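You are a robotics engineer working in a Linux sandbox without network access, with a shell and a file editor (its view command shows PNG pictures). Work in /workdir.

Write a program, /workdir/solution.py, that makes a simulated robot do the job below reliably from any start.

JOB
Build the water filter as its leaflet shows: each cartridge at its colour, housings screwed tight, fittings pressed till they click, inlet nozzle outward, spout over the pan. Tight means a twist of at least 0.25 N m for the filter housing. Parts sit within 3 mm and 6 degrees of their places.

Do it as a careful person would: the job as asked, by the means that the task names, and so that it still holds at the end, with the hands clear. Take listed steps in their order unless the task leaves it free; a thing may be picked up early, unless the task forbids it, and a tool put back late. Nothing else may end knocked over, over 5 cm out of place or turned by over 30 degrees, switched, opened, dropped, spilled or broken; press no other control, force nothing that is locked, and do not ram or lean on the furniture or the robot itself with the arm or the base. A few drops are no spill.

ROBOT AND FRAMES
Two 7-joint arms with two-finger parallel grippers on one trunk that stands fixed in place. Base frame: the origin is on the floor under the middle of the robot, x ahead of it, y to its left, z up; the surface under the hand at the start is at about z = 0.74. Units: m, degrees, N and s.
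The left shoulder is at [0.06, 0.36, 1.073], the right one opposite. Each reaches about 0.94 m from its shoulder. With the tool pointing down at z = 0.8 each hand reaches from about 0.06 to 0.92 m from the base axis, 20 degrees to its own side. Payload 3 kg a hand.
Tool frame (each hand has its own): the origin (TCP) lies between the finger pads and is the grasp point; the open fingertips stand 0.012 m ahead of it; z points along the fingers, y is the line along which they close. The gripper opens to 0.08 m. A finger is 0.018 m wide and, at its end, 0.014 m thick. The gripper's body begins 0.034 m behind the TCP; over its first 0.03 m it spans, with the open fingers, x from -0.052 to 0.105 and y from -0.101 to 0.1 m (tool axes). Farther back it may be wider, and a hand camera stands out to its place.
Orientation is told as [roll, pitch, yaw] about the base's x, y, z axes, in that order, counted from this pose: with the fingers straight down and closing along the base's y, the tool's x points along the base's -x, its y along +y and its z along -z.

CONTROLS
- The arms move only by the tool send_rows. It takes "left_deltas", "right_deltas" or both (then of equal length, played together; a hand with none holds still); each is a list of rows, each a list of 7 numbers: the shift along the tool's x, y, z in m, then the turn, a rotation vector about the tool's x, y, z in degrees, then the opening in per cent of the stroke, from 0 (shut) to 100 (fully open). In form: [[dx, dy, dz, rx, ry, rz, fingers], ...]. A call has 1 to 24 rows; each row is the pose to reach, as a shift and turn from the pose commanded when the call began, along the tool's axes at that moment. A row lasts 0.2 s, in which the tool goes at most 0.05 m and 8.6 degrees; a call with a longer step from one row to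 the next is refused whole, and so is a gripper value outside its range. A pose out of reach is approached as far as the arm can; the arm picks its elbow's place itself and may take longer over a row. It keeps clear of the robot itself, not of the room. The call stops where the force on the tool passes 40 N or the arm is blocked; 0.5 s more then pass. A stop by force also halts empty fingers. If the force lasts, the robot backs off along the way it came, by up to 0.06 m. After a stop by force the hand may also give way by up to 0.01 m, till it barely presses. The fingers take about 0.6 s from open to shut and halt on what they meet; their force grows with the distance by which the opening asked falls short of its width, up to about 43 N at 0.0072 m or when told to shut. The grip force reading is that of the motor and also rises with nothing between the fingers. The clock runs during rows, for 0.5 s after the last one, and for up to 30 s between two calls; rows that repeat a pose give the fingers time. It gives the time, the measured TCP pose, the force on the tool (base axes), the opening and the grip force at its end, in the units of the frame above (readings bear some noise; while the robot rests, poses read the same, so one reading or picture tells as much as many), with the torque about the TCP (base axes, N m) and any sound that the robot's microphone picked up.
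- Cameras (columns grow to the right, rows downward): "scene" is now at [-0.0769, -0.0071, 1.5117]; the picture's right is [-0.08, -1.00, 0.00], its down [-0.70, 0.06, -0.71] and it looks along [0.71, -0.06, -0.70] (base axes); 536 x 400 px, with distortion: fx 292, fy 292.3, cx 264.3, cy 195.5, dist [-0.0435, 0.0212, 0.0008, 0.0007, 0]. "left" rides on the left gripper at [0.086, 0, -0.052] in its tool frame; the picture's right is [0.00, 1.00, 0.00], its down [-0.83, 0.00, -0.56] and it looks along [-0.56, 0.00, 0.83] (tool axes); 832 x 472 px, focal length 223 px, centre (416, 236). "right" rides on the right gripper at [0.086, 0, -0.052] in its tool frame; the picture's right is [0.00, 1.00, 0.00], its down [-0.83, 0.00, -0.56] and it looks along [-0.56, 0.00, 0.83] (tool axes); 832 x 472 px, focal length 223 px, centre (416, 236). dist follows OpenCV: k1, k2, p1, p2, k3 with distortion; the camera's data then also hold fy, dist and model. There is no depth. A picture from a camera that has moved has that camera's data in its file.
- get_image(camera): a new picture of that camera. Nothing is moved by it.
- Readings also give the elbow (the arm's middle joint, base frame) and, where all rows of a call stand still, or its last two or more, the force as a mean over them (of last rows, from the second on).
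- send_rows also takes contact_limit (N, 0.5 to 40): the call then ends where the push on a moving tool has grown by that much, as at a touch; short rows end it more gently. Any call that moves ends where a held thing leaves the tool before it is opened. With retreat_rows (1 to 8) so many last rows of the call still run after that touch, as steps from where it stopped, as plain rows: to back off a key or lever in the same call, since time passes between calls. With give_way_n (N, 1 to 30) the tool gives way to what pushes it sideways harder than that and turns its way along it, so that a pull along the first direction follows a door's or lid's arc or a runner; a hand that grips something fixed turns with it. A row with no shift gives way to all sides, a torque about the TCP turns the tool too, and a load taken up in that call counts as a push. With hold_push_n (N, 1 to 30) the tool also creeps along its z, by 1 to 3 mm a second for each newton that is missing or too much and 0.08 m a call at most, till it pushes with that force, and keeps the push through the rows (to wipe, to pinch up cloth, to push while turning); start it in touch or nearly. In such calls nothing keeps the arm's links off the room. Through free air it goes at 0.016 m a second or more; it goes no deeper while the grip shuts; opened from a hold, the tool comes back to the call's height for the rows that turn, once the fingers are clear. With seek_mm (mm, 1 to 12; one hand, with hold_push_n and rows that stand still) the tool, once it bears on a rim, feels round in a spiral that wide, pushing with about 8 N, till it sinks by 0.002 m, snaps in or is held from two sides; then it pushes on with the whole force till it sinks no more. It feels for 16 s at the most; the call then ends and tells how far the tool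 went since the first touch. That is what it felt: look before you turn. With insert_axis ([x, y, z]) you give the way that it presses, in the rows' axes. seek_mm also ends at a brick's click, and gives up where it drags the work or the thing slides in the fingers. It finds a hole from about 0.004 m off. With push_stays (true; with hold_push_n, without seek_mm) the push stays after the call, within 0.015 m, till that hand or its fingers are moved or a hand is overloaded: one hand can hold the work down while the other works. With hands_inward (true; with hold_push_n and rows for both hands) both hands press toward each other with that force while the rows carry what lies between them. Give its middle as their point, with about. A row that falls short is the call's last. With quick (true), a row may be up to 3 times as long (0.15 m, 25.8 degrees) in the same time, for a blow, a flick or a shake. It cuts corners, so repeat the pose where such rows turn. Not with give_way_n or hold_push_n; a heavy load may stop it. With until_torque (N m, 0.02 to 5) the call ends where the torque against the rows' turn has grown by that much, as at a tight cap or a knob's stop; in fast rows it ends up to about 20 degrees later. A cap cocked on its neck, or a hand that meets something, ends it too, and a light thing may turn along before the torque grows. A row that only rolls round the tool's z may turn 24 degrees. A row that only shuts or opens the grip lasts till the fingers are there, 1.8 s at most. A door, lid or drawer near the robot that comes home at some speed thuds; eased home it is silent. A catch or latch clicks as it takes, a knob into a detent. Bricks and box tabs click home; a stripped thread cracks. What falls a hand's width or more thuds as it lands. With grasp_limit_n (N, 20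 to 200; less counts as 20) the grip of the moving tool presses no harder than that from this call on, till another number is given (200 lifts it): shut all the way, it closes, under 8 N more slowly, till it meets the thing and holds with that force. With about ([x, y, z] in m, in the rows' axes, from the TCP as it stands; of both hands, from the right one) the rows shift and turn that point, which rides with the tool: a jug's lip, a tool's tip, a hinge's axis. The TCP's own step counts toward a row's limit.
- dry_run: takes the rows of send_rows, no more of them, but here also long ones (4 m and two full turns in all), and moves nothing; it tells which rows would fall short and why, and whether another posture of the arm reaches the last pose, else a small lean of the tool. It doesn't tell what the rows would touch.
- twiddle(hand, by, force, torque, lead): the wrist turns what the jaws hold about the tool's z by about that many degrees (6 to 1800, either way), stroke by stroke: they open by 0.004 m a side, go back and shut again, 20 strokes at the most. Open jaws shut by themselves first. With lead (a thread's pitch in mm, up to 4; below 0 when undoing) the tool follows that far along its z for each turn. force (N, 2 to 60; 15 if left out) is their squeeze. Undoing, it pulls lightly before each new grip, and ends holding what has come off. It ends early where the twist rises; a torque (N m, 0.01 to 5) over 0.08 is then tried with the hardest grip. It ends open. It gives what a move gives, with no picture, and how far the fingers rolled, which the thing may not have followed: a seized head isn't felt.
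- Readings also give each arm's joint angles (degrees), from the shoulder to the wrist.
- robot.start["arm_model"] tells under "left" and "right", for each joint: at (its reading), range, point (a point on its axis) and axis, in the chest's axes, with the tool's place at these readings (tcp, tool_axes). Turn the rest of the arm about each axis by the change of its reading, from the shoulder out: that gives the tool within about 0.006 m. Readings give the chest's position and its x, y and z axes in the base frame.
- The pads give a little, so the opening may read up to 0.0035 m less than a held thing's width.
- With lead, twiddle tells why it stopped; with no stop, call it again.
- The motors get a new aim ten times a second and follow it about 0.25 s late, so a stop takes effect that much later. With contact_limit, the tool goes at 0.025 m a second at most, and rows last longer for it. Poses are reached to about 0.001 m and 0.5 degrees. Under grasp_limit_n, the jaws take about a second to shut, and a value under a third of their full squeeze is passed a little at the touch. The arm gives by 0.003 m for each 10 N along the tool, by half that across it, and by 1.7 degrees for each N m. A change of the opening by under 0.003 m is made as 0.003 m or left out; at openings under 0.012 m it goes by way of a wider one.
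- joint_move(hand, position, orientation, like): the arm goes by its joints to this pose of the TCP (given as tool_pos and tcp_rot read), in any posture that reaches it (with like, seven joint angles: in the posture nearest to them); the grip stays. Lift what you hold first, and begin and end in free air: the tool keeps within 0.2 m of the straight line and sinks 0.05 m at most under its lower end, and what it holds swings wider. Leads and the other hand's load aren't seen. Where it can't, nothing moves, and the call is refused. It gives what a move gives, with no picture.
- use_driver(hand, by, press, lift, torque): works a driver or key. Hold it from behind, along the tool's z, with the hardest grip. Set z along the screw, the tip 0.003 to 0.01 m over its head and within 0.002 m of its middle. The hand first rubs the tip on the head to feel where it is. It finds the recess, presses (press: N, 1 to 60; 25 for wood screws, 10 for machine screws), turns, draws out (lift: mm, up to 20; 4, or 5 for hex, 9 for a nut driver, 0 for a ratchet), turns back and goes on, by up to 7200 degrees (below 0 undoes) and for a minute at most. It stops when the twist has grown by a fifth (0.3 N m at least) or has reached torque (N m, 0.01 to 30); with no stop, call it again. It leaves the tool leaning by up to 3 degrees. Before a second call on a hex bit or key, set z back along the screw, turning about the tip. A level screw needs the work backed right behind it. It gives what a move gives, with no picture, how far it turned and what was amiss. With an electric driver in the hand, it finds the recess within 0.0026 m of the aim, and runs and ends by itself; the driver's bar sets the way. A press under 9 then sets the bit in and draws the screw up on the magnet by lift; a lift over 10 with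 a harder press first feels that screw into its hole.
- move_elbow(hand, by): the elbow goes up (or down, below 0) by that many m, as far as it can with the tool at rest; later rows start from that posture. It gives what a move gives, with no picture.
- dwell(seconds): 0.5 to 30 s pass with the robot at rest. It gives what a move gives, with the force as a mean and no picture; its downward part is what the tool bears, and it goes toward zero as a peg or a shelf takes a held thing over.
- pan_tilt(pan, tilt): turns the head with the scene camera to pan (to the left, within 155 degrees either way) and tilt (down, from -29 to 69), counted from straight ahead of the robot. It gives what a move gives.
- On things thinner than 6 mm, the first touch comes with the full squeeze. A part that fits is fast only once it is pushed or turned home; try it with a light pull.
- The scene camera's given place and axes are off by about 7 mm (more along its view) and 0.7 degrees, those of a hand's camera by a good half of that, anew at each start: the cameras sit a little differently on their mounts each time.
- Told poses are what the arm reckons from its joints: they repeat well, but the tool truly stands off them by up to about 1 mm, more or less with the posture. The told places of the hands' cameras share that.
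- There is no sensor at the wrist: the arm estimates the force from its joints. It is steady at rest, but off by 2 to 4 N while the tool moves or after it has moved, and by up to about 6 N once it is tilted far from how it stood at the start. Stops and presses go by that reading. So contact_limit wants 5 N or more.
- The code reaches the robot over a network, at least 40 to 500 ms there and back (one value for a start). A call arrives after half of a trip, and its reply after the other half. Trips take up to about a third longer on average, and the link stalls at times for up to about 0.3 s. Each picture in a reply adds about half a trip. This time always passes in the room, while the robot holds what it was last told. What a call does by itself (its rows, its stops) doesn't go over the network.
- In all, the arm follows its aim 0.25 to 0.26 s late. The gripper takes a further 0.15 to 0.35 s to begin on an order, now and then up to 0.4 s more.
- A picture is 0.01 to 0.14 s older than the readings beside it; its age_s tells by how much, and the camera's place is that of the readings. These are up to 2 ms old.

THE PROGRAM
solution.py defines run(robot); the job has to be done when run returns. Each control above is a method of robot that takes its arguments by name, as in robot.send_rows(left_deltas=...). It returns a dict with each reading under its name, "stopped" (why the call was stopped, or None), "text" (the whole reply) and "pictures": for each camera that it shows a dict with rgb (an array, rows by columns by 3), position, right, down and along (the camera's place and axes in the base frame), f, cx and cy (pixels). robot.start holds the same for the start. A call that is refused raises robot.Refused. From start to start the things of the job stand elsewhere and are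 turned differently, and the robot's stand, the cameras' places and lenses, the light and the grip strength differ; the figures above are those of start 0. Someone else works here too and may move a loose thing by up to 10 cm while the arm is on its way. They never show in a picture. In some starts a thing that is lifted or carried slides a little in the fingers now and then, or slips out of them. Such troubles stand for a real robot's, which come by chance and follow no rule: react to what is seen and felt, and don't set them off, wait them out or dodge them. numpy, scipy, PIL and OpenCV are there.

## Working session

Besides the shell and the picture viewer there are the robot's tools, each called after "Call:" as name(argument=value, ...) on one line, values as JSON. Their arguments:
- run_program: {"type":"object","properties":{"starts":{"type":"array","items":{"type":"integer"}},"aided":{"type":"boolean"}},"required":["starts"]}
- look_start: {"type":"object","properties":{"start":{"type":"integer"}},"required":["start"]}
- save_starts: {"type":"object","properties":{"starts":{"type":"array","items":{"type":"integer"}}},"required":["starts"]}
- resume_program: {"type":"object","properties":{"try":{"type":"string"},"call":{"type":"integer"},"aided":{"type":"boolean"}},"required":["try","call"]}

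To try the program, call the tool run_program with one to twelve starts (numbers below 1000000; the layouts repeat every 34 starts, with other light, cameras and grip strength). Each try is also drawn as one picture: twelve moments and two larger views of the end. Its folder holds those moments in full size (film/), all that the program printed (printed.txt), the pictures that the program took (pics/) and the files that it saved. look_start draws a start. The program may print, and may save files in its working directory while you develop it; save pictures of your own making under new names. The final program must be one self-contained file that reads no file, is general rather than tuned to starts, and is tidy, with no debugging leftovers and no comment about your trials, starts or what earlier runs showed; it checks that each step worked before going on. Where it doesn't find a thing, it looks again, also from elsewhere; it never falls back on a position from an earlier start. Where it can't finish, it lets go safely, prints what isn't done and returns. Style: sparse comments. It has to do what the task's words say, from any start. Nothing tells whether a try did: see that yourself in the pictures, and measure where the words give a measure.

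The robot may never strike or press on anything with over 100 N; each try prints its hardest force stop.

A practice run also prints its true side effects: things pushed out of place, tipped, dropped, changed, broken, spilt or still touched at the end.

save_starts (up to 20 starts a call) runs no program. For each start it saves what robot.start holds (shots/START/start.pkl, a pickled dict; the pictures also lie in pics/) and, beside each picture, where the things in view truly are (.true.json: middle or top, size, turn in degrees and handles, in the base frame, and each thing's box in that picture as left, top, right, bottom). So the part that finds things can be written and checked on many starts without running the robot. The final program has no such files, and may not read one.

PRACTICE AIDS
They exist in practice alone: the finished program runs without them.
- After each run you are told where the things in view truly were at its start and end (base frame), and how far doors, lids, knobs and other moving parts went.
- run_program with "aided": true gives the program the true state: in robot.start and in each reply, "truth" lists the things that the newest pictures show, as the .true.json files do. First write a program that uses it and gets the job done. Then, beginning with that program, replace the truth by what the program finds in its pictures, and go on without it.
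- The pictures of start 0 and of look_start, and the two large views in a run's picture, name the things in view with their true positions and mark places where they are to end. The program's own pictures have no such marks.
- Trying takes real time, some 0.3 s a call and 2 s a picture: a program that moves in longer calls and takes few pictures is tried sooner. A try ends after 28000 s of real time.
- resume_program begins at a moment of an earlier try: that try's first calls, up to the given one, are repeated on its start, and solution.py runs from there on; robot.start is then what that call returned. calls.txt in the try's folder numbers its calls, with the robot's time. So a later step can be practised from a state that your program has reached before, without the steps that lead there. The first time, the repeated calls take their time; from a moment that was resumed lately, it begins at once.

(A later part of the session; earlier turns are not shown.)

```bash
cd /workdir; cat src/c_vision.py
```

```text
# Seeing. Colours are told by warmth, greenness and brightness, as logarithms: their means, then their spreads.

TINTS = {'table': (0.5, -0.02, 4.2, 0.14, 0.025, 0.4), 'board': (0.54, 0.06, 4.7, 0.09, 0.025, 0.45),
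         'pale': (-0.01, 0, 5.1, 0.035, 0.015, 0.3), 'grey': (-0.03, 0, 4.3, 0.05, 0.02, 0.4),
         'white': (0.12, 0, 5.0, 0.08, 0.02, 0.35), 'black': (0.15, 0.003, 3.55, 0.19, 0.03, 0.32),
         'blue': (-0.72, 0.08, 4.3, 0.2, 0.05, 0.5), 'red': (1.25, -0.37, 4.0, 0.22, 0.07, 0.5),
         'orange': (1.1, -0.02, 4.3, 0.16, 0.05, 0.45), 'brass': (1.45, 0.36, 4.1, 0.3, 0.07, 0.7),
         'shade': (0.3, 0.015, 4.6, 0.08, 0.02, 0.3), 'metal': (0.1, 0, 4.8, 0.13, 0.03, 0.55), 'clear': (-0.08, 0.02, 4.2, 0.2, 0.04, 0.5)}
COLOUR = {name: k for k, name in enumerate([*TINTS, 'any'])}


def likelihood(tints, colour):
    warm, green, bright, *spreads = TINTS[colour]
    across = tints[..., 1] - tints[..., 0] * (green / warm)
    misses = (tints[..., 0] - warm, across, tints[..., 2] - bright)
    return (1 + sum((miss / s) ** 2 for miss, s in zip(misses, spreads)) / 5) ** -4 / float(np.prod(spreads))


def sample(image, pixels):
    flat = pixels.reshape(len(pixels), -1, 2).astype(np.float32)
    return cv2.remap(image, flat, None, cv2.INTER_LINEAR, borderMode=cv2.BORDER_REPLICATE).reshape(*pixels.shape[:-1], 3)


class View:
    """A picture of a hand camera."""

    def __init__(self, arm, picture):
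        self.arm, self.rgb, self.tool, self.gap = arm, picture['rgb'], arm.told, arm.gap
        self.lens = np.array([[picture['f'], 0, picture['cx'] - 0.5], [0, picture['f'], picture['cy'] - 0.5], [0, 0, 1]])
        self.size = np.array(self.rgb.shape[1::-1])

    @property
    def pose(self):
        return self.arm.anchor @ self.tool @ self.arm.mount

    def pixels(self, points):
        """Where points in the camera's own frame show."""
        return (points @ self.lens.T)[..., :2] / np.maximum(points[..., 2:], 1e-3)

    def project(self, points):
        return self.pixels(apply(inverse(self.pose), points))

    def hand(self):
        return moved(self.arm.anchor @ self.tool, fingers(self.gap) + PALM[:2])

    def bounds(self, corners):
        """The pixel bounds of a box, as (left, top), (right, bottom)."""
        q = apply(inverse(self.pose), corners)
        front, back = q[q[:, 2] > 0.005], q[q[:, 2] <= 0.005]
        if not len(front):
            return np.zeros((2, 2), int)
        cut = front[:, None] + (back - front[:, None]) * (front[:, None, 2:] - 0.005) / (front[:, None, 2:] - back[:, 2:])
        pixels = self.pixels(np.vstack([front, cut.reshape(-1, 3)]))
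        return np.clip([pixels.min(0), pixels.max(0) + 2], 0, self.size).astype(int)

    def render(self, solids, lo, hi):
        """Depth and colour of the solids between two pixels."""
        pose = self.pose
        grid = np.dstack(np.broadcast_arrays(np.arange(lo[0], hi[0]), np.arange(lo[1], hi[1])[:, None], 1))
        rays = grid @ (pose[:3, :3] @ np.linalg.inv(self.lens)).T
        depth, colour = np.full(grid.shape[:2], 9.0), np.full(grid.shape[:2], COLOUR['any'])
        for solid in solids:
            a, b = np.clip(self.bounds(solid.corners()), lo, hi) - lo
            if (b > a).all():
                area = np.s_[a[1]:b[1], a[0]:b[0]]
                hit = solid.cast(place(pose), rays[area])
                colour[area][hit < depth[area]] = COLOUR[solid.colour]
                depth[area] = np.minimum(depth[area], hit)
        return depth, colour


class Window:
    """Part of a view, set against what is known to be there."""

    def __init__(self, view, known, centre=None, radius=0.0):
        self.view, self.pose = view, view.pose
        self.lo, self.hi = np.zeros(2, int), view.size
        if centre is not None:
            self.lo, self.hi = view.bounds(Solid(shift(centre), [radius] * 3, '').corners())
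        self.empty = (self.hi - self.lo < 4).any()
        if self.empty:
            return
        self.smooth = cv2.GaussianBlur(view.rgb[self.lo[1]:self.hi[1], self.lo[0]:self.hi[0]].astype(np.float32), (0, 0), 0.7)
        self.depth, self.behind = view.render(known + view.hand(), self.lo, self.hi)
        self.free = ndimage.minimum_filter(self.depth, 3) + 0.003
        self.free[[0, -1]] = self.free[:, [0, -1]] = 0
        self.maps = {}

    def tints(self):
        r, g, b = np.moveaxis(np.log(self.smooth * self.view.arm.balance.astype(np.float32) + 6), -1, 0)
        return np.dstack([r - b, g - (r + b) / 2, (r + g + b) / 3])

    def evidence(self, colour):
        """From -1 to 1: how much better the colour explains each pixel than the known things do."""
        if not self.maps:
            tints = self.tints()
            each = np.array([likelihood(tints, name) for name in TINTS])
            each = np.concatenate([each, 3 * each.mean(0)[None]])
            known = ndimage.maximum_filter(np.take_along_axis(each, self.behind[None], 0)[0], 1)
            self.maps = {'tints': tints, 'known': known + 0.03 * each[-1]}
        if colour not in self.maps:
            chance = likelihood(self.maps['tints'], colour)
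            if colour in ('white', 'metal'):
                chance += 0.4 * likelihood(self.maps['tints'], 'shade')
            self.maps[colour] = np.clip(np.log(chance / self.maps['known']) / 1.5, {'metal': -0.4, 'white': -0.7}.get(colour, -1), 1)
        return self.maps[colour]

    def index(self, pixels):
        inside = np.clip(pixels - self.lo + 0.5, 0, self.hi - self.lo - 1).astype(np.int32)
        return inside[..., 1] * self.depth.shape[1] + inside[..., 0]

    def shows(self, points):
        q = apply(inverse(self.pose), points)
        return (q[..., 2] > 0.02) & (q[..., 2] < self.free.take(self.index(self.view.pixels(q))))

    def agreement(self, kind, poses):
        """For each pose of a part: the evidence summed over its pixels, and how many pixels those are."""
        relative = (inverse(self.pose) @ poses).astype(np.float32)
        eye = place(inverse(relative)).astype(np.float32)
        q = apply(relative, kind.points)
        index = self.index(self.view.pixels(q))
        area = np.maximum(eye @ kind.areas.T - (kind.areas * kind.points).sum(1), 0) * self.view.lens[0, 0] ** 2
        area *= kind.open_to[(eye @ DIRECTIONS.T).argmax(1)] * (q[..., 2] > 0.02) * (q[..., 2] < self.free.take(index))
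        area /= np.maximum(q[..., 2], 0.02) ** 3
        total = sum((self.evidence(c).take(index[:, kind.colours == c]) * area[:, kind.colours == c]).sum(1)
                    for c in np.unique(kind.colours))
        return total, area.sum(1)

    def edges(self, solids, relative, reach):
        """Visible outline points of the solids, their normals in the picture, and the offset and strength of the edge there."""
        eye = place(inverse(relative))
        step = max(0.001, norm(eye - np.mean([place(s.pose) for s in solids], 0)) / 110)
        points, along = (np.vstack(x) for x in zip(*[s.outline(eye, step) for s in solids]))
        keep = self.shows(apply(self.pose @ relative, points))
        points, along = points[keep], along[keep]
        keep = (cast(solids, eye, points - eye, 1e-4) > 0.999) & (distance(solids, points) > -1e-4)
        beside = np.cross(unit(points - eye), along) * 4e-4
        left, right = (cast(solids, eye, points + s * beside - eye) for s in (-1, 1))
        keep &= np.abs(np.minimum(left, 9) + np.minimum(right, 9) - 2) * norm(points - eye) > 2e-4
        points, along = points[keep], along[keep]
        if not len(points):
            return points, np.zeros((0, 2)), np.zeros(0), np.zeros(0)
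        pixels = self.view.pixels(apply(relative, points))
        tangent = unit(self.view.pixels(apply(relative, points + along * 1e-4)) - pixels)
        normal = tangent[:, ::-1] * (-1, 1)
        steps = np.arange(-reach - 0.75, reach + 0.8, 0.25)
        line = (pixels - self.lo)[:, None] + normal[:, None] * steps[:, None]
        profile = sum(sample(self.smooth, line + tangent[:, None] * t) for t in (-1, 0, 1)) / 3
        slope = norm(profile[:, 4:] - profile[:, :-4])
        peaks = slope[:, 1:-1] * (slope[:, 1:-1] >= np.maximum(slope[:, 2:], slope[:, :-2]))
        k, rows = (peaks * np.exp(-(steps[3:-3] / reach) ** 2 / 2)).argmax(1), np.arange(len(points))
        a, b, c = (slope[rows, k + i] for i in range(3))
        offset = steps[k + 3] + np.clip((c - a) / (8 * (2 * b - a - c) + 1e-6), -0.2, 0.2)
        contrast = peaks[rows, k] / np.clip(profile.mean((1, 2)) / 110, 0.5, 1)
        return points, normal, offset, np.clip((contrast - 3) / 15, 0, 1)


def align(pairs, relative, spread, reaches):
    """The numbers x, of about that spread, that lay outlines on edges, and the share of each outline that has an edge.

    Each pair is a window and some solids; relative(x) gives their poses in the cameras' frames.
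    """
    x, spread = np.zeros(len(spread)), np.array(spread)
    for reach in reaches:
        poses = relative(x * spread)
        slopes = np.array([relative((x + 1e-3 * e) * spread) - poses for e in np.eye(len(x))]) / 1e-3
        rows = []
        for k, (window, solids) in enumerate(pairs):
            points, normal, offset, strength = window.edges(solids, poses[k], reach)
            q, dq = apply(poses[k], points), apply(slopes[:, k], points)
            flow = (dq[..., :2] - dq[..., 2:] * q[:, :2] / q[:, 2:]) / q[:, 2:] * window.view.lens[0, 0]
            rows.append(((flow * normal).sum(2).T, offset, strength))
        J, offset, strength = (np.concatenate(column) for column in zip(*rows))
        step = np.zeros(len(x))
        for _ in range(6):
            weight = 0.4 * strength / (1 + ((offset - J @ step) * 3 / reach) ** 2)
            step = np.linalg.solve(J.T @ (J * weight[:, None]) + np.eye(len(x)), J.T @ (weight * offset) - x)
        x += step
    return x * spread, np.minimum(2 * strength, 1) * np.exp(-((offset - J @ step) / 0.8) ** 2)


def orientations(n):
    """Random turns: mostly as a part stands or lies, some quite free."""
    tilt = RANDOM.choice([0, 90, 180], n, p=[0.35, 0.6, 0.05]) + RANDOM.normal(0, 1, n) * RANDOM.choice([1, 12, 45], n)
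    roll = RANDOM.choice([0, 90, 180, 270], n) + RANDOM.normal(0, 1, n) * RANDOM.choice([1, 15], n)
    return turn(Z, RANDOM.uniform(0, 360, n)) @ turn(Y, tilt) @ turn(Z, roll)


def mismatch(kind, a, b):
    """How far apart two poses of a part are: in m, and in degrees of a turn that shows."""
    R = (inverse(a) @ b)[..., :3, :3]
    tilt = angle(R[..., 2], Z)
    if kind.ends:
        tilt = np.minimum(tilt, 180 - tilt)
    twist = angle(R[..., 0], X) if kind.turns else 0
    return norm(place(a) - place(b)), np.maximum(tilt, np.minimum(twist, 180 - twist) if kind.turns == 2 else twist)


class Sighting:
    """A pose of a part, with how well its colours fill its shape and what share of its outline lies on edges."""

    def __init__(self, search, pose, matches):
        total, self.seen = search.agreement(pose[None])[:, 0]
        self.pose, self.merit, self.matches, self.lead = pose, search.merit(pose[None])[0], matches, 1
        self.fill, self.edges = total / (self.seen + 0.05), matches.sum() / (len(matches) + 5)
        self.quality = (self.edges + min(self.fill, 0.4) / 4) * (self.merit > -0.15) * (self.seen > 0.3 * len(search.windows))


class Search:
    """Looks for one kind of part near one place, in several views."""

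    def __init__(self, kind, views, known, centre, reach, loose=True):
        self.kind, radius = kind, reach + kind.radius
        windows = [w for w in (Window(view, known, centre, radius) for view in views) if not w.empty]
        shares = np.array([w.shows(centre + DIRECTIONS[::4] * kind.radius * 0.6).mean() for w in windows])
        scales = np.array([w.view.lens[0, 0] / max(0.06, apply(inverse(w.pose), centre)[2]) for w in windows])
        chosen = [k for k in np.argsort(-shares * scales)[:7] if shares[k] > 0.1]
        self.windows, self.sizes = [windows[k] for k in chosen], norm(kind.areas).sum() / 4 * scales[chosen] ** 2
        self.supports = [s for s in known if s.distance(centre) < radius] + ROOM[:1] if loose else []
        self.probes = kind.cloud.points[::len(kind.cloud.points) // 80 + 1]

    def agreement(self, poses):
        return sum(np.array(w.agreement(self.kind, poses)) / size for w, size in zip(self.windows, self.sizes))

    def merit(self, poses):
        merit = self.agreement(poses)[0] / len(self.windows)
        if self.supports:
            gap = distance(self.supports, apply(poses, self.probes)).min(1)
            merit -= 40 * np.maximum(abs(gap - 0.0005) - 0.002, 0)
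        return merit

    def climb(self, poses, size, doubt=lambda poses: 0):
        """Better poses by trial and error, the best first."""
        merit = self.merit(poses) - doubt(poses)
        for keep, scale in ((48, 1), (32, 0.7), (20, 0.5), (12, 0.4), (8, 0.3), (6, 0.2), (6, 0.12), (6, 0.08)):
            best = np.argsort(-merit)[:keep]
            poses, merit = poses[best], merit[best]
            n = max(10, min(60, 300 // len(best)))
            parents = np.repeat(poses, n, 0)
            steps = RANDOM.normal(0, size * scale, (len(parents), 6)) * (RANDOM.random((len(parents), 6)) < 0.55)
            pivots = apply(parents, self.kind.points[RANDOM.integers(len(self.kind.points), size=(len(parents), 1))])[:, 0]
            trials = shift(steps[:, :3]) @ about(pivots, spin(steps[:, 3:] * 1.5 / self.kind.radius)) @ parents
            merits = (self.merit(trials) - doubt(trials)).reshape(-1, n)
            best, better = merits.argmax(1) + np.arange(len(poses)) * n, merits.max(1) > merit
            poses[better], merit[better] = trials[best[better]], merits.max(1)[better]
        return poses[np.argsort(-merit)]

    def refine(self, pose, spread=(0.003,) * 3 + (0.15,) * 3, axes=SAME, reaches=(3, 2.5, 2, 1.5, 1.5)):
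        """Fit the outline; the spread of the pose counts along the given axes. Each view may be a little off."""
        cameras = inverse(np.array([w.pose for w in self.windows]))
        posed = lambda x: nudge(pose, (x[:6].reshape(2, 3) @ axes[:3, :3].T).ravel())
        play = [0.0004 if len(cameras) > 1 else 1e-6] * 3 * len(cameras)
        x, matches = align([(w, self.kind.seen) for w in self.windows],
                           lambda x: cameras @ shift(x[6:].reshape(-1, 3)) @ posed(x), [*spread, *play], reaches)
        return Sighting(self, posed(x), matches)

    def rivals(self, pose):
        """The same part in the same place, but the other way round."""
        flips = [turn(axis, 180) for axis in (X, Y, Z)[:3 if self.kind.turns == 1 else 2 if self.kind.turns else 1]]
        flips = flips * (not self.kind.ends) + [turn(Z, 90)] * (self.kind.turns == 2)
        return [pose @ flip for flip in flips]

    def settled(self, pose):
        """The nearest pose in which the part stands or lies flat on what is under it."""
        pose = self.kind.levelled(pose)
        drop = cast(self.supports, apply(pose, self.probes) + Z * 0.01, -Z).min() - 0.01
        return shift(0, 0, -np.clip(drop, -0.01, 0.01)) @ pose

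    def rested(self, found):
        """The fit with the part set down on its stand or on what is under it, if that looks about as good."""
        pose = self.kind.levelled(found.pose)
        level = mismatch(self.kind, pose, found.pose)[1] < 5
        pose = pose if level else found.pose
        drop = cast(self.supports, apply(pose, self.kind.cloud.points) + Z * 0.004, -Z).min() - 0.004
        for home in self.kind.homes:
            if level and norm(place(pose) - place(home)) < 0.02 * (self.kind.turns or 0.25):
                drop = pose[2, 3] - home[2, 3]
        if abs(drop) > 0.0035:
            return found
        other = self.refine(lifted(pose, -drop), (0.003, 0.003, 2e-5, *[3e-4 if level else 0.02] * 2, 0.1), reaches=(2.5, 2, 1.5))
        return other if other.edges > found.edges - 0.12 else found

    def scores(self, found, given=()):
        most = max(len(f.matches) for f in found) + 5
        return [f.merit + 1.5 * (f.matches - 0.3).sum() / most + self.kind.upright * (f.pose[2, 2] > 0.7) +
                0.08 * any(mismatch(self.kind, pose, f.pose)[1] < 25 for pose in given) for f in found]

    def best(self, starts, given=()):
        """The best fit from the given poses and from many rough ones, with its lead over any other way of lying."""
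        if not self.windows:
            return None
        picks = list(given)
        for pose in self.climb(starts, min(0.006, self.kind.radius / 4)) if len(starts) else ():
            if all(np.any(np.array(mismatch(self.kind, pose, other)) > (0.003, 15)) for other in picks):
                picks.append(pose)
        found = [self.refine(pose) for pose in picks[:len(given) + 3]]
        leader = lambda: found[np.argmax(self.scores(found, given))]
        if leader().edges < 0.22:
            return leader()
        found.append(self.refine(self.settled(leader().pose)))
        for rival in self.rivals(leader().pose):
            found += [self.refine(pose) for pose in (rival, self.climb(rival[None], 0.003)[0])]
        if leader().edges < 0.5:
            found.append(self.refine(self.climb(leader().pose @ spin(RANDOM.normal(0, 0.3, (300, 3))), 0.003)[0]))
        for step in (X, -X, Y, -Y) if leader().edges < 0.65 else ():
            found.append(self.refine(self.settled(leader().pose @ shift(step * min(0.003, self.kind.radius / 10)))))
        best, scores = leader(), self.scores(found, given)
        others = [score for score, f in zip(scores, found) if mismatch(self.kind, best.pose, f.pose)[1] > 30]
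        best.lead = max(scores) - max(others + [max(scores) - 1])
        return best

    def around(self, seed):
        """Rough poses that put some point of the key colour at the seed."""
        points = self.kind.points[self.kind.colours == self.kind.key]
        n = 1500 if self.kind.radius < 0.03 else 3000
        points = points[RANDOM.integers(len(points), size=(n, 2))].mean(1)
        return shift(seed + RANDOM.normal(0, 0.002, (n, 3))) @ orientations(n) @ shift(-points)


def hot_spots(windows, colour, grid, count):
    """Places on a grid where most views show an unexplained colour."""
    total, seen = np.zeros((2, *grid.shape[:3]), np.float32)
    for window in windows:
        q = apply(inverse(window.pose).astype(np.float32), grid)
        index = window.index(window.view.pixels(q))
        shown = (q[..., 2] > 0.02) & (q[..., 2] < window.free.take(index))
        total += shown * window.evidence(colour).take(index)
        seen += shown
    heat = ndimage.gaussian_filter(np.maximum(total / (seen + 1) - 0.2, 0), 1)
    peaks = (heat == ndimage.maximum_filter(heat, 7)) & (heat > 0.015)
    return grid[peaks][np.argsort(-heat[peaks])[:count]]


def lattice(xs, ys, zs, step):
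    axes = [np.arange(lo, hi + 1e-6, step) for lo, hi in (xs, ys, zs)]
    return np.stack(np.meshgrid(*axes, indexing='ij'), -1).astype(np.float32)


def find_base(views):
    """Where the filter's base stands, roughly, by matching its plan with the views laid flat; and how well it matches."""
    ground = lattice((0.25, 1.05), (-0.6, 0.6), (0.782, 0.782), 0.002)[:, :, 0]
    total, count = 0, 1e-3
    for view in views:
        window, points = Window(view, []), apply(view.arm.anchor, ground)
        shown = window.shows(points)[..., None]
        total, count = total + shown * sample(window.tints(), view.project(points)), count + shown
    flat = (np.where(count > 0.5, total / count, TINTS['table'][:3]) * (1, 1, 0.4)).astype(np.float32)
    solids, found = BOARD[:1] + SLAB[1:] + SOCKETS + MOUNTS + LABELS, []
    above = lattice((-0.09, 0.09), (-0.2, 0.2), (1, 1), 0.002)[:, :, 0]
    for yaw in range(-20, 21, 2):
        top = np.argmin([s.moved(turn(Z, yaw)).cast(above, -Z) for s in solids], 0)
        plan = np.array([TINTS[s.colour][:3] for s in solids])[top] * (1, 1, 0.4)
        _, match, _, (column, row) = cv2.minMaxLoc(cv2.matchTemplate(flat, plan.astype(np.float32), cv2.TM_CCOEFF_NORMED))
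        found.append((shift(*(ground[row, column] - above[0, 0])[:2], 0) @ turn(Z, yaw), match))
    return max(found, key=lambda f: f[1])


def calibrate(arm, views):
    """Set the camera's mount, its colour balance and the arm's anchor from views of the finger pads and of the base.

    It gives the share of their outlines that lie on edges.
    """
    still = copy.copy(views[0])
    still.hand, still.rgb = list, np.mean([view.rgb for view in views], 0)
    grip = Kind('pads', pads(still.gap))
    rest = still.tool @ shift(0, 0, grip.middle)
    found = arm.anchor @ rest
    still.rgb *= 34 / np.percentile(Window(still, [], place(found), grip.radius).smooth, 1, axis=(0, 1))
    search = Search(grip, [still], [], place(found), 0.02, loose=False)
    for size in (0.005, 0.002, 0.0007):
        trials = found @ shift(RANDOM.normal(0, size, (1500, 3)))
        found = trials[search.merit(trials).argmax()]
    mount = arm.mount = shift(0, 0, grip.middle) @ inverse(found) @ still.pose

    base = find_base(views)[0]
    arm.anchor = inverse(base)
    pairs = [(Window(still, []), grip.solids)] * 4 + [(Window(v, SLAB + MOUNTS), SOCKETS + LABELS) for v in views]
    tools = inverse(np.array([window.view.tool for window, _ in pairs]))
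    mounted = lambda x: shift(x[:3]) @ spin(x[3:6]) @ mount
    stood = lambda x: base @ shift(x[6:9]) @ spin(Z * x[9])
    things = lambda x: np.array([rest] * 4 + [stood(x) @ shift(play) for play in x[10:].reshape(-1, 3)])
    spread = [0.002] * 3 + [0.012] * 3 + [0.005] * 3 + [0.02] + [0.0002] * 3 * len(views)
    x, edges = align(pairs, lambda x: inverse(mounted(x)) @ tools @ things(x), spread, (6, 5, 4, 3, 3, 2, 2, 1.5, 1.5))
    arm.mount, arm.anchor = mounted(x), inverse(stood(x))

    bare = lattice((-0.035, -0.012), (-0.07, 0.15), (0.785, 0.785), 0.005).reshape(-1, 3)
    pale = np.vstack([sample(w.smooth, w.view.project(bare))[w.shows(bare)] for w, _ in pairs[4:]])
    arm.balance = 1 / np.median(pale / pale.mean(1, keepdims=True), 0)
    return edges.mean()
```

```bash
cd /workdir; cat src/d_arm.py src/e_bench.py src/f_plan.py
```

```text
# The arms.

DOWN = frame(np.diag([-1.0, 1.0, -1.0]))
EASY = np.radians([0, 20, 0, 100, 0, 60, -45])
PALM_CLOUD = Cloud(PALM, 0.01)
FINGER_CLOUD = Cloud(fingers(0)[4:], 0.004)


class Trouble(Exception):
    """A step didn't go as it should."""


def hand_clearance(poses, gaps, obstacles, cap=0.02):
    """Room round the hand at each pose; its body counts as 2 mm thicker than it is."""
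    room = PALM_CLOUD.clearance(poses, obstacles, cap + 0.002) - 0.002
    free = room > min(cap, 0) - 0.002
    out = np.broadcast_to(shift(np.multiply.outer(gaps, Y / 2)), poses.shape)[free]
    sides = np.array([poses[free] @ out, poses[free] @ turn(Z, 180) @ out])
    room[free] = np.minimum(room[free], FINGER_CLOUD.clearance(sides, obstacles, cap).reshape(2, -1).min(0))
    return room


class Arm:
    """One arm. Its anchor turns the poses it tells into the frame of the filter's base; its mount is the camera's pose on the tool."""

    def __init__(self, robot, side):
        self.robot, self.side, self.sign = robot, side, 1 if side == 'left' else -1
        model, picture = robot.start['arm_model'][side], robot.start['pictures'][side]
        chest = frame(np.array(robot.start['chest axes']).T, robot.start['chest position'])
        self.zero, self.limits = np.radians(model['at']), np.radians(model['range']).T
        self.limits[0, 3] = np.radians(30)
        self.pivots, self.axes = apply(chest, model['point']), unit(np.array(model['axis']) @ chest[:3, :3].T)
        self.tool = chest @ frame(np.array(model['tool_axes']).T, model['tcp'])
        self.read(robot.start)
        u, _, v = np.linalg.svd(np.c_[picture['right'], picture['down'], picture['along']])
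        self.anchor, self.mount, self.balance = SAME, inverse(self.told) @ frame(u @ v, picture['position']), np.ones(3)
        self.aim, self.opening, self.load, self.width, self.clicks = self.told, self.gap, None, 0.0, 0

    @property
    def pose(self):
        return self.anchor @ self.told

    def read(self, reply):
        get = lambda name: np.array(reply[f'{self.side}_{name}'])
        self.told = frame(Rotation.from_euler('xyz', get('tcp_rot'), degrees=True).as_matrix(), get('tool_pos')) @ DOWN
        self.gap, self.q = float(get('finger_gap')), np.radians(get('joint angles'))
        self.stopped, self.text = reply['stopped'], reply['text']

    def chain(self, q):
        """Tool poses, and each joint's pivot and axis, for rows of joint angles."""
        T, pivots, axes = self.anchor, [], []
        for pivot, axis, change in zip(self.pivots, self.axes, (q - self.zero).T):
            K = np.cross(np.eye(3), axis)
            R = np.eye(3) + np.sin(change)[:, None, None] * K + (1 - np.cos(change))[:, None, None] * (K @ K)
            T = T @ frame(R, pivot - R @ pivot)
            pivots.append(T[:, :3, :3] @ pivot + place(T))
            axes.append(T[:, :3, :3] @ axis)
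        return T @ self.tool, np.stack(pivots, 1), np.stack(axes, 1)

    def strain(self, q, easy=EASY):
        """How awkward postures are, and the slope of that."""
        weight = np.array([0.15, 0.1, 0.4, 0.1, 0.1, 0.1, 0.02])
        over = q - np.clip(q, self.limits[0] + 0.45, self.limits[1] - 0.45)
        return (weight * (q - easy) ** 2 + 6 * over ** 2).sum(-1), 2 * weight * (q - easy) + 12 * over

    def converge(self, goals, q, easy=None):
        """Joint angles for the goals, going on from q and drawn toward an easy posture; NaN where there are none."""
        q = np.array(np.broadcast_to(q, (len(goals), 7)))
        for k in range(15 if easy is None else 40):
            tool, pivots, axes = self.chain(q)
            error = np.c_[place(goals) - place(tool), 0.3 * rotvec(goals @ inverse(tool))]
            J = np.concatenate([np.cross(axes, place(tool)[:, None] - pivots), 0.3 * axes], 2)
            pull = -0.25 * self.strain(q, easy)[1] if k < 30 and easy is not None else 0 * q
            rest = error - (pull[:, None] @ J)[:, 0]
            step = pull + (J @ np.linalg.solve(J.swapaxes(1, 2) @ J + 2e-4 * np.eye(6), rest[..., None]))[..., 0]
            step /= np.maximum(1, abs(step).max(1, keepdims=True) / 0.35)
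            q = np.clip(q + step, *self.limits + [[0.1], [-0.1]])
        return np.where(norm(error)[:, None] < 0.001, q, np.nan)

    def balls(self, q):
        """Middles and radii of balls that cover the forearm and the wrist."""
        _, pivots, axes = self.chain(q)
        wrist, (forearm, across, down) = pivots[:, 5], -self.sign * axes[:, 4:].swapaxes(0, 1)
        wrist = wrist + across * ((pivots[:, 6] - wrist) * across).sum(1, keepdims=True)
        head = pivots[:, 6] + down * ((wrist - pivots[:, 6]) * down).sum(1, keepdims=True)
        balls = [(pivots[:, 3], 0.11), *[(head + down * t, 0.047) for t in (-0.04, 0, 0.03)], ((head + wrist) / 2, 0.052),
                 *[(wrist + across * t, 0.054) for t in (-0.015, 0.02, 0.055, 0.085)],
                 *[(wrist - forearm * t + across * side, r) for t, side, r in
                   ((0.05, 0.083, 0.05), (0.1, 0.075, 0.048), (0.15, 0.055, 0.05), (0.2, 0.015, 0.064), (0.25, 0, 0.064), (0.31, 0, 0.07))]]
        return np.stack([middle for middle, _ in balls], 1), np.array([radius for _, radius in balls])

    def link_clearance(self, q, obstacles):
        middles, radii = self.balls(q)
        return (distance(obstacles, middles) - radii).min(1)

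    def postures(self, goals, obstacles):
        """The easiest posture for each goal and its cost, which is infinite where there is none."""
        seeds = np.radians([[0, 20, 0, 100, j5, 60, j7] for j5, j7 in ((0, -45), (60, -160), (-60, 70), (60, 70), (-60, -160))])
        best, least, left = np.zeros((len(goals), 7)), np.full(len(goals), np.inf), np.arange(len(goals))
        for elbow in (0, -1, 1):
            easy = EASY + np.eye(7)[2] * elbow
            q = self.converge(np.repeat(goals[left], len(seeds), 0), np.tile(seeds, (len(left), 1)), easy)
            found, q = np.isfinite(q[:, 0]), np.nan_to_num(q)
            room = self.link_clearance(q, obstacles)
            cost = np.where(found & (room > 0.003), self.strain(q)[0] + np.clip(1 - room / 0.02, 0, 1), np.inf)
            k = cost.reshape(len(left), -1).argmin(1) + np.arange(len(left)) * len(seeds)
            best[left], least[left] = q[k], cost[k]
            left = left[np.isinf(cost[k]) & found.reshape(len(left), -1).any(1)]
            if not len(left):
                break
        return best, least

    def clearance(self, poses, obstacles, cap=0.02):
        room = hand_clearance(poses, max(self.gap, self.opening), obstacles, cap)
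        if self.load:
            room = np.minimum(room, self.load.kind.cloud.clearance(poses @ self.load.pose, obstacles, cap))
        return room

    def call(self, control, aim=None, **arguments):
        """Use a control and keep track of the commanded pose, of clicks and of the load; True if the arm got there."""
        try:
            self.read(getattr(self.robot, control)(**arguments))
        except self.robot.Refused as refusal:
            raise Trouble(f'{control} was refused: {refusal}')
        arrived = not self.stopped and 'out of reach' not in self.text
        self.aim = aim if arrived and aim is not None else self.told
        self.clicks += any(line.startswith('heard') and ('snap' in line or 'click' in line) for line in self.text.splitlines())
        if self.load and ('left the tool' in (self.stopped or '') or self.gap < self.width / 2):
            self.let_go().lose()
            raise Trouble('the part slipped out of the fingers')
        return arrived

    def hold(self, part, pose):
        self.load, self.width, part.pose, part.held = part, self.gap, pose, True

    def let_go(self):
        part, self.load = self.load, None
        part.pose, part.held = self.pose @ part.pose, False
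        return part

    def slide(self, goal, step=0.02, **options):
        """Go straight to the goal, by that far a row; True if nothing stopped the arm."""
        start, goal = self.aim, inverse(self.anchor) @ goal
        n = int(max(norm(place(goal) - place(start)) / step, norm(rotvec(goal @ inverse(start))) / 0.1)) + 1
        for poses in np.array_split(between(start, goal, np.arange(1, n + 1) / n), (n + 23) // 24):
            steps = inverse(self.aim) @ poses
            rows = np.c_[place(steps), np.degrees(rotvec(steps)), np.full(len(steps), min(100, self.opening / 0.0008))]
            if not self.call('send_rows', poses[-1], **{self.side + '_deltas': rows.tolist()}, **options):
                return False
        return True

    def glide(self, goal, obstacles):
        """Go straight to the goal: briskly in free air, and feeling for a touch where room is short."""
        poses = between(self.pose, goal, np.linspace(0, 1, int(norm(place(goal) - place(self.pose)) / 0.004) + 2))
        tight = ndimage.maximum_filter1d(self.clearance(poses, obstacles, 0.006) < 0.005, 3)[1:]
        for k in np.flatnonzero(np.r_[tight[1:] != tight[:-1], True]):
            if not self.slide(poses[k + 1], **({'step': 0.003, 'contact_limit': 9} if tight[k] else {})):
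                raise Trouble(f'the arm was stopped on its way: {self.stopped}')

    def lower(self, goal, force):
        """Go down toward the goal, and past it, till the push reaches the force; how far above the goal that is."""
        end = lifted(goal, -0.005 - force * 0.00035)
        self.slide(end, max(0.0008, norm(place(end) - place(self.anchor @ self.aim)) / 23.5), contact_limit=force)
        return self.pose[2, 3] - goal[2, 3]

    def grip(self, opening):
        self.opening = opening
        self.slide(self.anchor @ self.aim)

    def look(self):
        self.call('dwell', self.aim, seconds=0.5)
        return View(self, self.robot.get_image(camera=self.side)['pictures'][self.side])

    def way_out(self, pose, obstacles):
        """The way up from a pose that has the most room, per unit of height, and how high it stays free."""
        rises = np.arange(0, 0.3, 0.008)
        ways = np.array([Z, Z - X * 0.4, Z - X, Z + Y * 0.5, Z - Y * 0.5, Z - X * 0.7 + Y, Z - X * 0.7 - Y, Z + X * 0.4])
        rooms = []
        for way in ways:
            rooms.append(self.clearance(shift(np.outer(rises, way)) @ pose, obstacles, 0.008))
            if rooms[-1].min() >= min(0.006, rooms[-1][0] - 0.001):
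                return way, np.inf
        k = np.argmax([room[1:].min() for room in rooms])
        tight = rooms[k] < min(0.0005, rooms[k][0] - 0.001)
        return ways[k], pose[2, 3] + rises[tight][0] - 0.008 if tight.any() else np.inf

    def route(self, goal, q, obstacles, least):
        """Poses and postures that lead to the goal through free air, above the least height but no higher than need be.

        The first and the last leg are straight; the joints turn evenly in those between.
        """
        ends, postures = np.array([self.pose, goal]), np.array([self.q, q])
        ways, ceilings = (np.array(x) for x in zip(*[self.way_out(end, obstacles) for end in ends]))
        tight = min(0.008, self.link_clearance(postures, obstacles).min() - 0.005)
        heights = sorted([0, *np.arange(0.8, 1.07, 0.02), 1.1, 1.15], key=lambda height: (height < least, abs(height - least)))
        for back, height in [(0, h) for h in heights] + list(itertools.product((0.1, 0.2, 0.3), (0.96, 1.02, 1.08, 1.15))):
            raised = shift(ways * np.maximum(np.minimum(height, ceilings) - ends[:, 2, 3], 0)[:, None]) @ ends
            over = self.converge(raised, postures)
            if np.isnan(over).any():
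                raised = shift(-0.4 * np.maximum(raised[:, 2, 3] - ends[:, 2, 3], 0)[:, None] * X) @ raised
                over = self.converge(raised, postures)
                legs = np.vstack([between(a, b, np.linspace(0.1, 1, 20)) for a, b in zip(ends, raised)])
                if np.isnan(over).any() or self.clearance(legs, obstacles).min() < 0.004:
                    continue
            drawn = self.converge(shift(-np.clip(raised[:, 0, 3] + 0.2, 0, back)[:, None] * X) @ raised, over)
            stops = np.array([over[0], *drawn[np.isfinite(drawn[:, 0]) & (back > 0)], over[1]])
            path = np.vstack([np.linspace(a, b, int(abs(b - a).max() / 0.025) + 2) for a, b in zip(stops, stops[1:])])
            poses = self.chain(path)[0]
            near = norm(place(poses)[:, None] - place(raised)) + 0.1 * norm(rotvec(poses[:, None] @ inverse(raised)))
            if self.link_clearance(path, obstacles).min() > tight and \
                    (self.clearance(poses, obstacles) >= np.minimum(0.004 + 0.3 * near.min(1), 0.014)).all():
                return raised, stops
        return None, None

    def rise(self, obstacles, height=0.93):
        way, ceiling = self.way_out(self.pose, obstacles)
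        if min(height, ceiling) > self.pose[2, 3] + 0.002:
            self.glide(shift(way * (min(height, ceiling) - self.pose[2, 3])) @ self.pose, obstacles)

    def fly(self, goal, q, obstacles, least=0.0):
        """Go to the place from which a straight leg leads down to the goal; False if there is no way."""
        raised, stops = self.route(goal, q, obstacles, least)
        if raised is None:
            return False
        if norm(place(raised[0]) - place(self.pose)) > 0.002:
            self.glide(raised[0], obstacles)
        path = [p for a, b in zip(stops, stops[1:]) if abs(b - a).max() > 0.02
                for p in np.linspace(a, b, int(abs(b - a).max() / 1.2) + 2)[1:]] or stops[-1:]
        for pose, like in zip([*self.chain(np.array(path))[0][:-1], raised[1]], path):
            told = inverse(self.anchor) @ pose
            orientation = Rotation.from_matrix((told @ DOWN)[:3, :3]).as_euler('xyz', degrees=True)
            if not self.call('joint_move', told, hand=self.side, position=place(told).tolist(),
                             orientation=orientation.tolist(), like=np.degrees(like).tolist()):
                raise Trouble(f'the arm was stopped on its way: {self.stopped}')
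        return True

    def reach(self, goals, costs, obstacles, height=0.0):
        """Go to that height above the cheapest of the goals that the arm can get to; which one that is."""
        ranked = np.argsort(costs)[:min(480, np.isfinite(costs).sum())]
        for order in (ranked[k:k + 60] for k in range(0, len(ranked), 60)):
            q, strain = self.postures(goals[order], obstacles)
            q = self.converge(lifted(goals[order], height), q)
            totals = np.nan_to_num(costs[order] + 0.5 * strain + 0.1 * abs(q - self.q).max(1), nan=np.inf, posinf=np.inf)
            for k in np.argsort(totals)[:min(3, np.isfinite(totals).sum())]:
                goal = lifted(goals[order[k]], height)
                if self.fly(goal, q[k], obstacles):
                    if norm(place(goal) - place(self.pose)) > 0.002:
                        self.glide(goal, obstacles)
                    return order[k]
        raise Trouble('the place is out of reach')

    def solids(self):
        """The arm, roughly, as an obstacle for the other one."""
        pivots = self.chain(self.q[None])[1][0] * 1e3
        joints = [pivots[0], pivots[3], pivots[5], pivots[6]]
        return moved(self.pose, PALM + fingers(self.gap)) + [rod(a, b, 150, 'any') for a, b in zip(joints, joints[1:])]


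# What is on the bench, and finding it.

LARGE = [CARTRIDGES[2], HOUSING, CARTRIDGES[1], CARTRIDGES[0], SPOUT]
SMALL = [RING, COLLAR, PAN, KNOB, LINK, GRID, ELBOW, SIEVE, VALVE, STOPPER]


class Part:
    """One part: its pose is None while it is missing, and counts from the tool while it is held.

    last is where it went missing, failed the tool poses with which it couldn't be taken, stage how it was last set down,
    pushes how often it was pressed or screwed in its seat, and fast whether that took.
    """

    def __init__(self, kind):
        self.kind, self.pose, self.last, self.failed, self.stage, self.pushes = kind, None, None, [], None, 0
        self.held = self.fast = self.fitted = False

    def solids(self):
        return moved(self.pose, self.kind.solids)

    def lose(self):
        self.pose, self.last, self.stage = None, self.pose, None


class Bench:
    def __init__(self):
        self.parts = [Part(kind) for kind in LARGE + SMALL for _ in range({HOUSING: 3, RING: 3, LINK: 2}.get(kind, 1))]

    def placed(self, *without):
        return [p for p in self.parts if p.pose is not None and not p.held and p not in without]

    def loose(self, *without):
        return [p for p in self.placed(*without) if not p.fitted]

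    def known(self, *without):
        return FIXED + [solid for p in self.placed(*without) for solid in p.solids()]

    def unsure(self):
        """Where the tall parts that are missing may be."""
        solids = moved(SPOUT.homes[0], SPOUT.solids) if self.missing(SPOUT) else []
        for last in (p.last for p in self.missing() if p.kind in LARGE):
            anywhere = block((-380, 240), (-440, 640), (740, 875), 'any')
            solids.append(anywhere if last is None else post(740, 875, 300, 'any', at=place(last)[:2] * 1e3))
        return solids

    def missing(self, kind=None):
        return [p for p in self.parts if p.pose is None and kind in (None, p.kind)]

    def taken(self, point):
        """Whether a point lies in or right at a known part, its hollows included."""
        parts = self.known()[len(FIXED):]
        return distance(ROOM[1:] + [Solid(s.pose, s.half, '', s.is_round) for s in parts], point) < 0.002

    def sweep(self, kind, views, area, tries, least):
        """Look for the missing parts of one kind: on their stands, and wherever their colour shows in the area."""
        grid = lattice(*area, (0.744, 0.79 + min(kind.radius, 0.07)), 0.004)
        for home in kind.homes:
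            if self.missing(kind) and not self.taken(apply(home, kind.points[0])):
                search = Search(kind, views, self.known(), place(home), 0.01)
                found = search.best([], [home])
                if found and found.edges > 0.38 and found.seen > 0.5 and mismatch(kind, home, found.pose)[0] < 0.006:
                    self.missing(kind)[0].pose = search.rested(found).pose
        if not self.missing(kind):
            return
        for spot in hot_spots([Window(view, self.known()) for view in views], kind.key, grid, 40):
            if self.missing(kind) and tries >= 0 and not self.taken(spot):
                search = Search(kind, views, self.known(), spot, kind.radius)
                found = search.best(search.around(spot))
                if found and found.quality > least and not self.taken(place(found.pose)):
                    self.missing(kind)[0].pose = search.rested(found).pose
                else:
                    tries -= 1

    def take_stock(self, views, area=((-0.36, 0.24), (-0.56, 0.6))):
        for kinds, tries, least in ((LARGE, 1, 0.55), (LARGE, 2, 0.48), (SMALL, 2, 0.6), (SMALL, 3, 0.54), (LARGE + SMALL, 6, 0.46)):
            for kind in kinds:
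                if self.missing(kind):
                    self.sweep(kind, views, area, tries, least)


# Choosing where to look from, and how to take a part so that it can be put where it has to go.


def viewpoints(arm, centre, size, screens, obstacles, others):
    """Tool poses from which the camera sees a thing past the screens, and from another side than the other eyes; with costs."""
    sides = [Z] + [(turn(Z, a) @ turn(Y, t))[:3, 2] for t in (20, 38, 55) for a in range(0, 360, 30)]
    eyes = np.array([centre + side * (0.115 + size) * k for side in sides for k in (1, 1.3, 1.7, 2.2)])
    probes = centre + DIRECTIONS[:100:5] * size * 0.6
    probes = probes[distance(screens, probes) > 0] if (distance(screens, probes) > 0).any() else probes
    costs = 6 * (cast(screens, eyes[:, None], probes - eyes[:, None]) < 0.98).mean(1) + 2 * np.log(norm(eyes - centre))
    for other in others:
        costs += 3 * np.clip(1 - angle(eyes - centre, other - centre) / 55, 0, 1)
    turns = np.array([turn(Z, yaw) @ turn(Y, pitch) @ DOWN for yaw in range(0, 360, 30) for pitch in (0, 28)])
    tools = (shift(eyes)[:, None] @ turns @ shift(-place(arm.mount))).reshape(-1, 4, 4)
    costs = np.repeat(costs, len(turns)) + 0.3 * (1 + tools[:, 2, 2] > 0.01)
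    local = apply(inverse(tools), probes)
    q = apply(inverse(arm.mount), local)
    hidden = cast(fingers(arm.gap) + PALM[:2], place(arm.mount), local - place(arm.mount)) < 1
    costs += 6 * (hidden | (abs(q[..., :2]) > q[..., 2:] * (1.3, 0.8)).any(-1)).mean(1)
    costs += 2 * norm(place(tools) - place(arm.pose)) + 0.35 * norm(rotvec(tools @ inverse(arm.pose)))
    best = np.argsort(costs)[:1200]
    best = best[arm.clearance(tools[best], obstacles) > 0.018]
    return tools[best], costs[best]


def comfort(rise):
    """The cost of a tool's lean, from how much its fingers point up: none straight down, and infinite from below."""
    lean = np.degrees(np.arccos(np.clip(-rise, -1, 1)))
    return np.where(lean < 100, (lean / 60) ** 2 + np.maximum(lean - 90, 0), np.inf)


def pad_depth(points):
    """How far points in the tool's frame lie inside the edges of the pads."""
    return np.minimum(0.009 - abs(points[..., 0]), np.minimum(points[..., 2] + 0.006, 0.012 - points[..., 2]))


def holds(grips, pose, lean):
    """Families of tool poses, in a part's frame, that put the pads on its grips and differ in place only; with costs."""
    up = pose[2, :3]
    level = unit(np.cross(Z, up) + 1e-6 * X)
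    for line, width, axis in grips:
        across = [axis, -axis] if axis is not None else turn(Z, np.arange(0, 360, 15))[:, :3, :3] @ level
        length, along = norm(line[1] - line[0]), unit(line[1] - line[0])
        points = np.linspace(*line, int(length / 0.001) + 1)
        places = line.mean(0) + along * np.linspace(-1, 1, 23 if length > 0.005 else 29)[:, None] * (length / 2 + 0.012)
        for y in (y for y in across if abs(up @ y) < 0.6):
            aside = np.cross(y, along)
            tcps = (places[:, None] + aside * np.arange(-0.008, 0.009, 0.002)[:, None]).reshape(-1, 3)
            for R in turn(y, np.arange(0, 360, 15 if abs(up[2]) > 0.8 else 7.5))[:, :3, :3] @ np.c_[aside, y, along]:
                if -up @ R[:, 2] > np.cos(np.radians(lean)):
                    depth = pad_depth((points - tcps[:, None]) @ R)
                    span = np.clip(depth / 0.002, 0, 1).sum(1) * 0.001
                    costs = 2 * np.clip(1 - span / min(length + 0.001, 0.013), 0, 1) + 2 * abs(up @ y)
                    costs += 2 * np.clip(1 - depth.max(1) / 0.007, 0, 1) ** 2 + 20 * abs((tcps - line[0]) @ aside)
                    costs += 15 * norm(np.cross(tcps, up)) + 15 * np.maximum(tcps @ up, 0)
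                    fit = (depth.max(1) > min(0.0022, length / 5)) & (span > (0.0045 if length > 0.005 else 0))
                    if fit.any():
                        yield frame(R, tcps[fit]), costs[fit], width, line.mean(0)


def room_cost(room):
    return np.where(room > 0.0003, 1.5 * np.clip(1 - room / 0.003, 0, 1) ** 2 + 0.4 * np.clip(1 - room / 0.008, 0, 1), np.inf)


def way_in(tools, gaps, obstacles, heights=(0, 0.007, 0.018, 0.035, 0.06)):
    """The least room round the open hand on its way straight down to each pose."""
    room = np.full(len(tools), 0.008)
    for height in heights:
        free = room > 0
        room[free] = np.minimum(room[free], hand_clearance(lifted(tools[free], height), gaps[free], obstacles, 0.008))
    return room


def leading(groups, costs, count):
    """The cheapest few of each group, by index."""
    order = np.lexsort((costs, groups))
    rank = np.arange(len(order)) - np.searchsorted(groups[order], groups[order])
    return order[(rank < count) & np.isfinite(costs[order])]


class Plan:
    """How to move a part: the tool's pose on it before and after closing, the width and the opening there, and where it may go."""

    def __init__(self, cost, part, arm, posture, tool, closed, width, gap, goals):
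        self.cost, self.part, self.arm, self.posture, self.stage = cost, part, arm, posture, None
        self.tool, self.closed, self.width, self.gap, self.goals = tool, closed, width, gap, goals


class Planner:
    """Plans for one part as it lies now, up to some lean of the tool. Rough ones may take it endwise or askew."""

    def __init__(self, part, obstacles, arms, lean=92, rough=False):
        self.part, self.obstacles, self.arms, self.costs = part, obstacles, arms, np.zeros(0)
        kind, pose, families = part.kind, part.pose, []
        for tools, costs, width, middle in holds(kind.grips + kind.tips * rough, pose, lean):
            for skew in (0, -15, 15, -30, 30) if rough and abs(pose[2, 2]) < 0.8 and kind.radius < 0.04 else (0,):
                families.append((about(middle, turn(pose[2, :3], skew)) @ tools, tools, costs + abs(skew) / 20, costs * 0 + width))
        if not families:
            return
        middles, slack = np.array([frame(tools[0, :3, :3], place(tools).mean(0)) for tools, *_ in families]), 0.009 + kind.radius / 3
        likely = PALM_CLOUD.clearance(pose @ middles, obstacles, 1e-4 - slack) > -slack
        families = [family for family, keep in zip(families, likely) if keep] or families[:1]
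        tools, closed, costs, widths = (np.concatenate(column) for column in zip(*families))
        family = np.repeat(np.arange(len(families)), [len(f[0]) for f in families])
        for failed in part.failed:
            costs += 1.5 * (norm(rotvec(pose @ tools @ inverse(failed))) < 0.3)
        k = np.flatnonzero(hand_clearance(pose @ tools, widths + 0.005, obstacles, 0.001) > 0.0003)
        k = k[hand_clearance(closed[k], widths[k] + 0.0005, kind.solids, 0.001) > -0.0003]
        k = k[leading(family[k], costs[k] + RANDOM.uniform(0, 0.4, len(k)), 8 if rough else 20)]
        gaps = np.minimum(0.08, widths[k] + np.array([0.024, 0.016, 0.01, 0.006])[:, None])
        totals = np.array([cost + room_cost(way_in(pose @ tools[k], gap, obstacles + moved(pose, kind.solids)))
                           for gap, cost in zip(gaps, (0.1, 0, 0.25, 0.7))])
        self.tools, self.closed, self.widths, self.family = tools[k], closed[k], widths[k], family[k]
        self.costs, self.gaps = totals.min(0) + costs[k] + comfort((pose @ tools[k])[:, 2, 2]), gaps[totals.argmin(0), np.arange(len(k))]
        first, strains = leading(self.family, self.costs, 1), np.full(len(families), np.inf)
        if len(first):
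            strains[self.family[first]] = np.min([arm.postures(pose @ self.tools[first], obstacles)[1] for arm in arms], 0)
        self.strains = strains[self.family]

    def best(self, targets, extra, lean=1.0):
        """The cheapest plan that brings the part to one of the targets, or None. The lean at the target is weighted."""
        if not len(targets) or not len(self.costs):
            return None
        bounds = self.costs[:, None] + lean * comfort(targets[:, 2, :3] @ self.closed[:, :3, 2].T).T + extra
        hopes = bounds + 0.5 * self.strains[:, None] + RANDOM.uniform(0, 0.3, bounds.shape)
        order = np.argsort(hopes, None)[:np.isfinite(hopes).sum()]
        plans, tried = [], set()
        for first in range(0, min(len(order), 20000), 1000):
            k, t = np.unravel_index(order[first:first + 1000], bounds.shape)
            if plans and min(plan.cost for plan in plans) < hopes[k, t].min() + 1.5:
                break
            room = way_in(targets[t] @ self.closed[k], np.minimum(0.08, self.widths[k] + 0.007), self.obstacles)
            costs, pairs = bounds[k, t] + room_cost(room), self.family[k] * len(targets) + t
            best = sorted((n for n in leading(pairs, costs, 1) if pairs[n] not in tried), key=(costs + 0.5 * self.strains[k]).__getitem__)[:60]
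            tried.update(pairs[best])
            plans += self.reachable(costs[best], k[best], targets[t[best]], (targets, extra)) if best else []
        return min(plans, key=lambda plan: plan.cost, default=None)

    def reachable(self, costs, chosen, targets, goals):
        plans = []
        ends = np.stack([self.part.pose @ self.tools[chosen], targets @ self.closed[chosen]], 1).reshape(-1, 4, 4)
        for arm in self.arms:
            q, strain = arm.postures(ends, self.obstacles)
            above = arm.converge(lifted(ends, 0.04), q).reshape(-1, 2, 7)
            totals = costs + 0.5 * strain.reshape(-1, 2).sum(1) + 0.15 * np.ptp(above, axis=1).max(1)
            plans += [Plan(total, self.part, arm, postures[0], self.tools[k], self.closed[k], self.widths[k], self.gaps[k], goals)
                      for total, k, postures in zip(totals, chosen, above) if np.isfinite(total)]
        return plans
```

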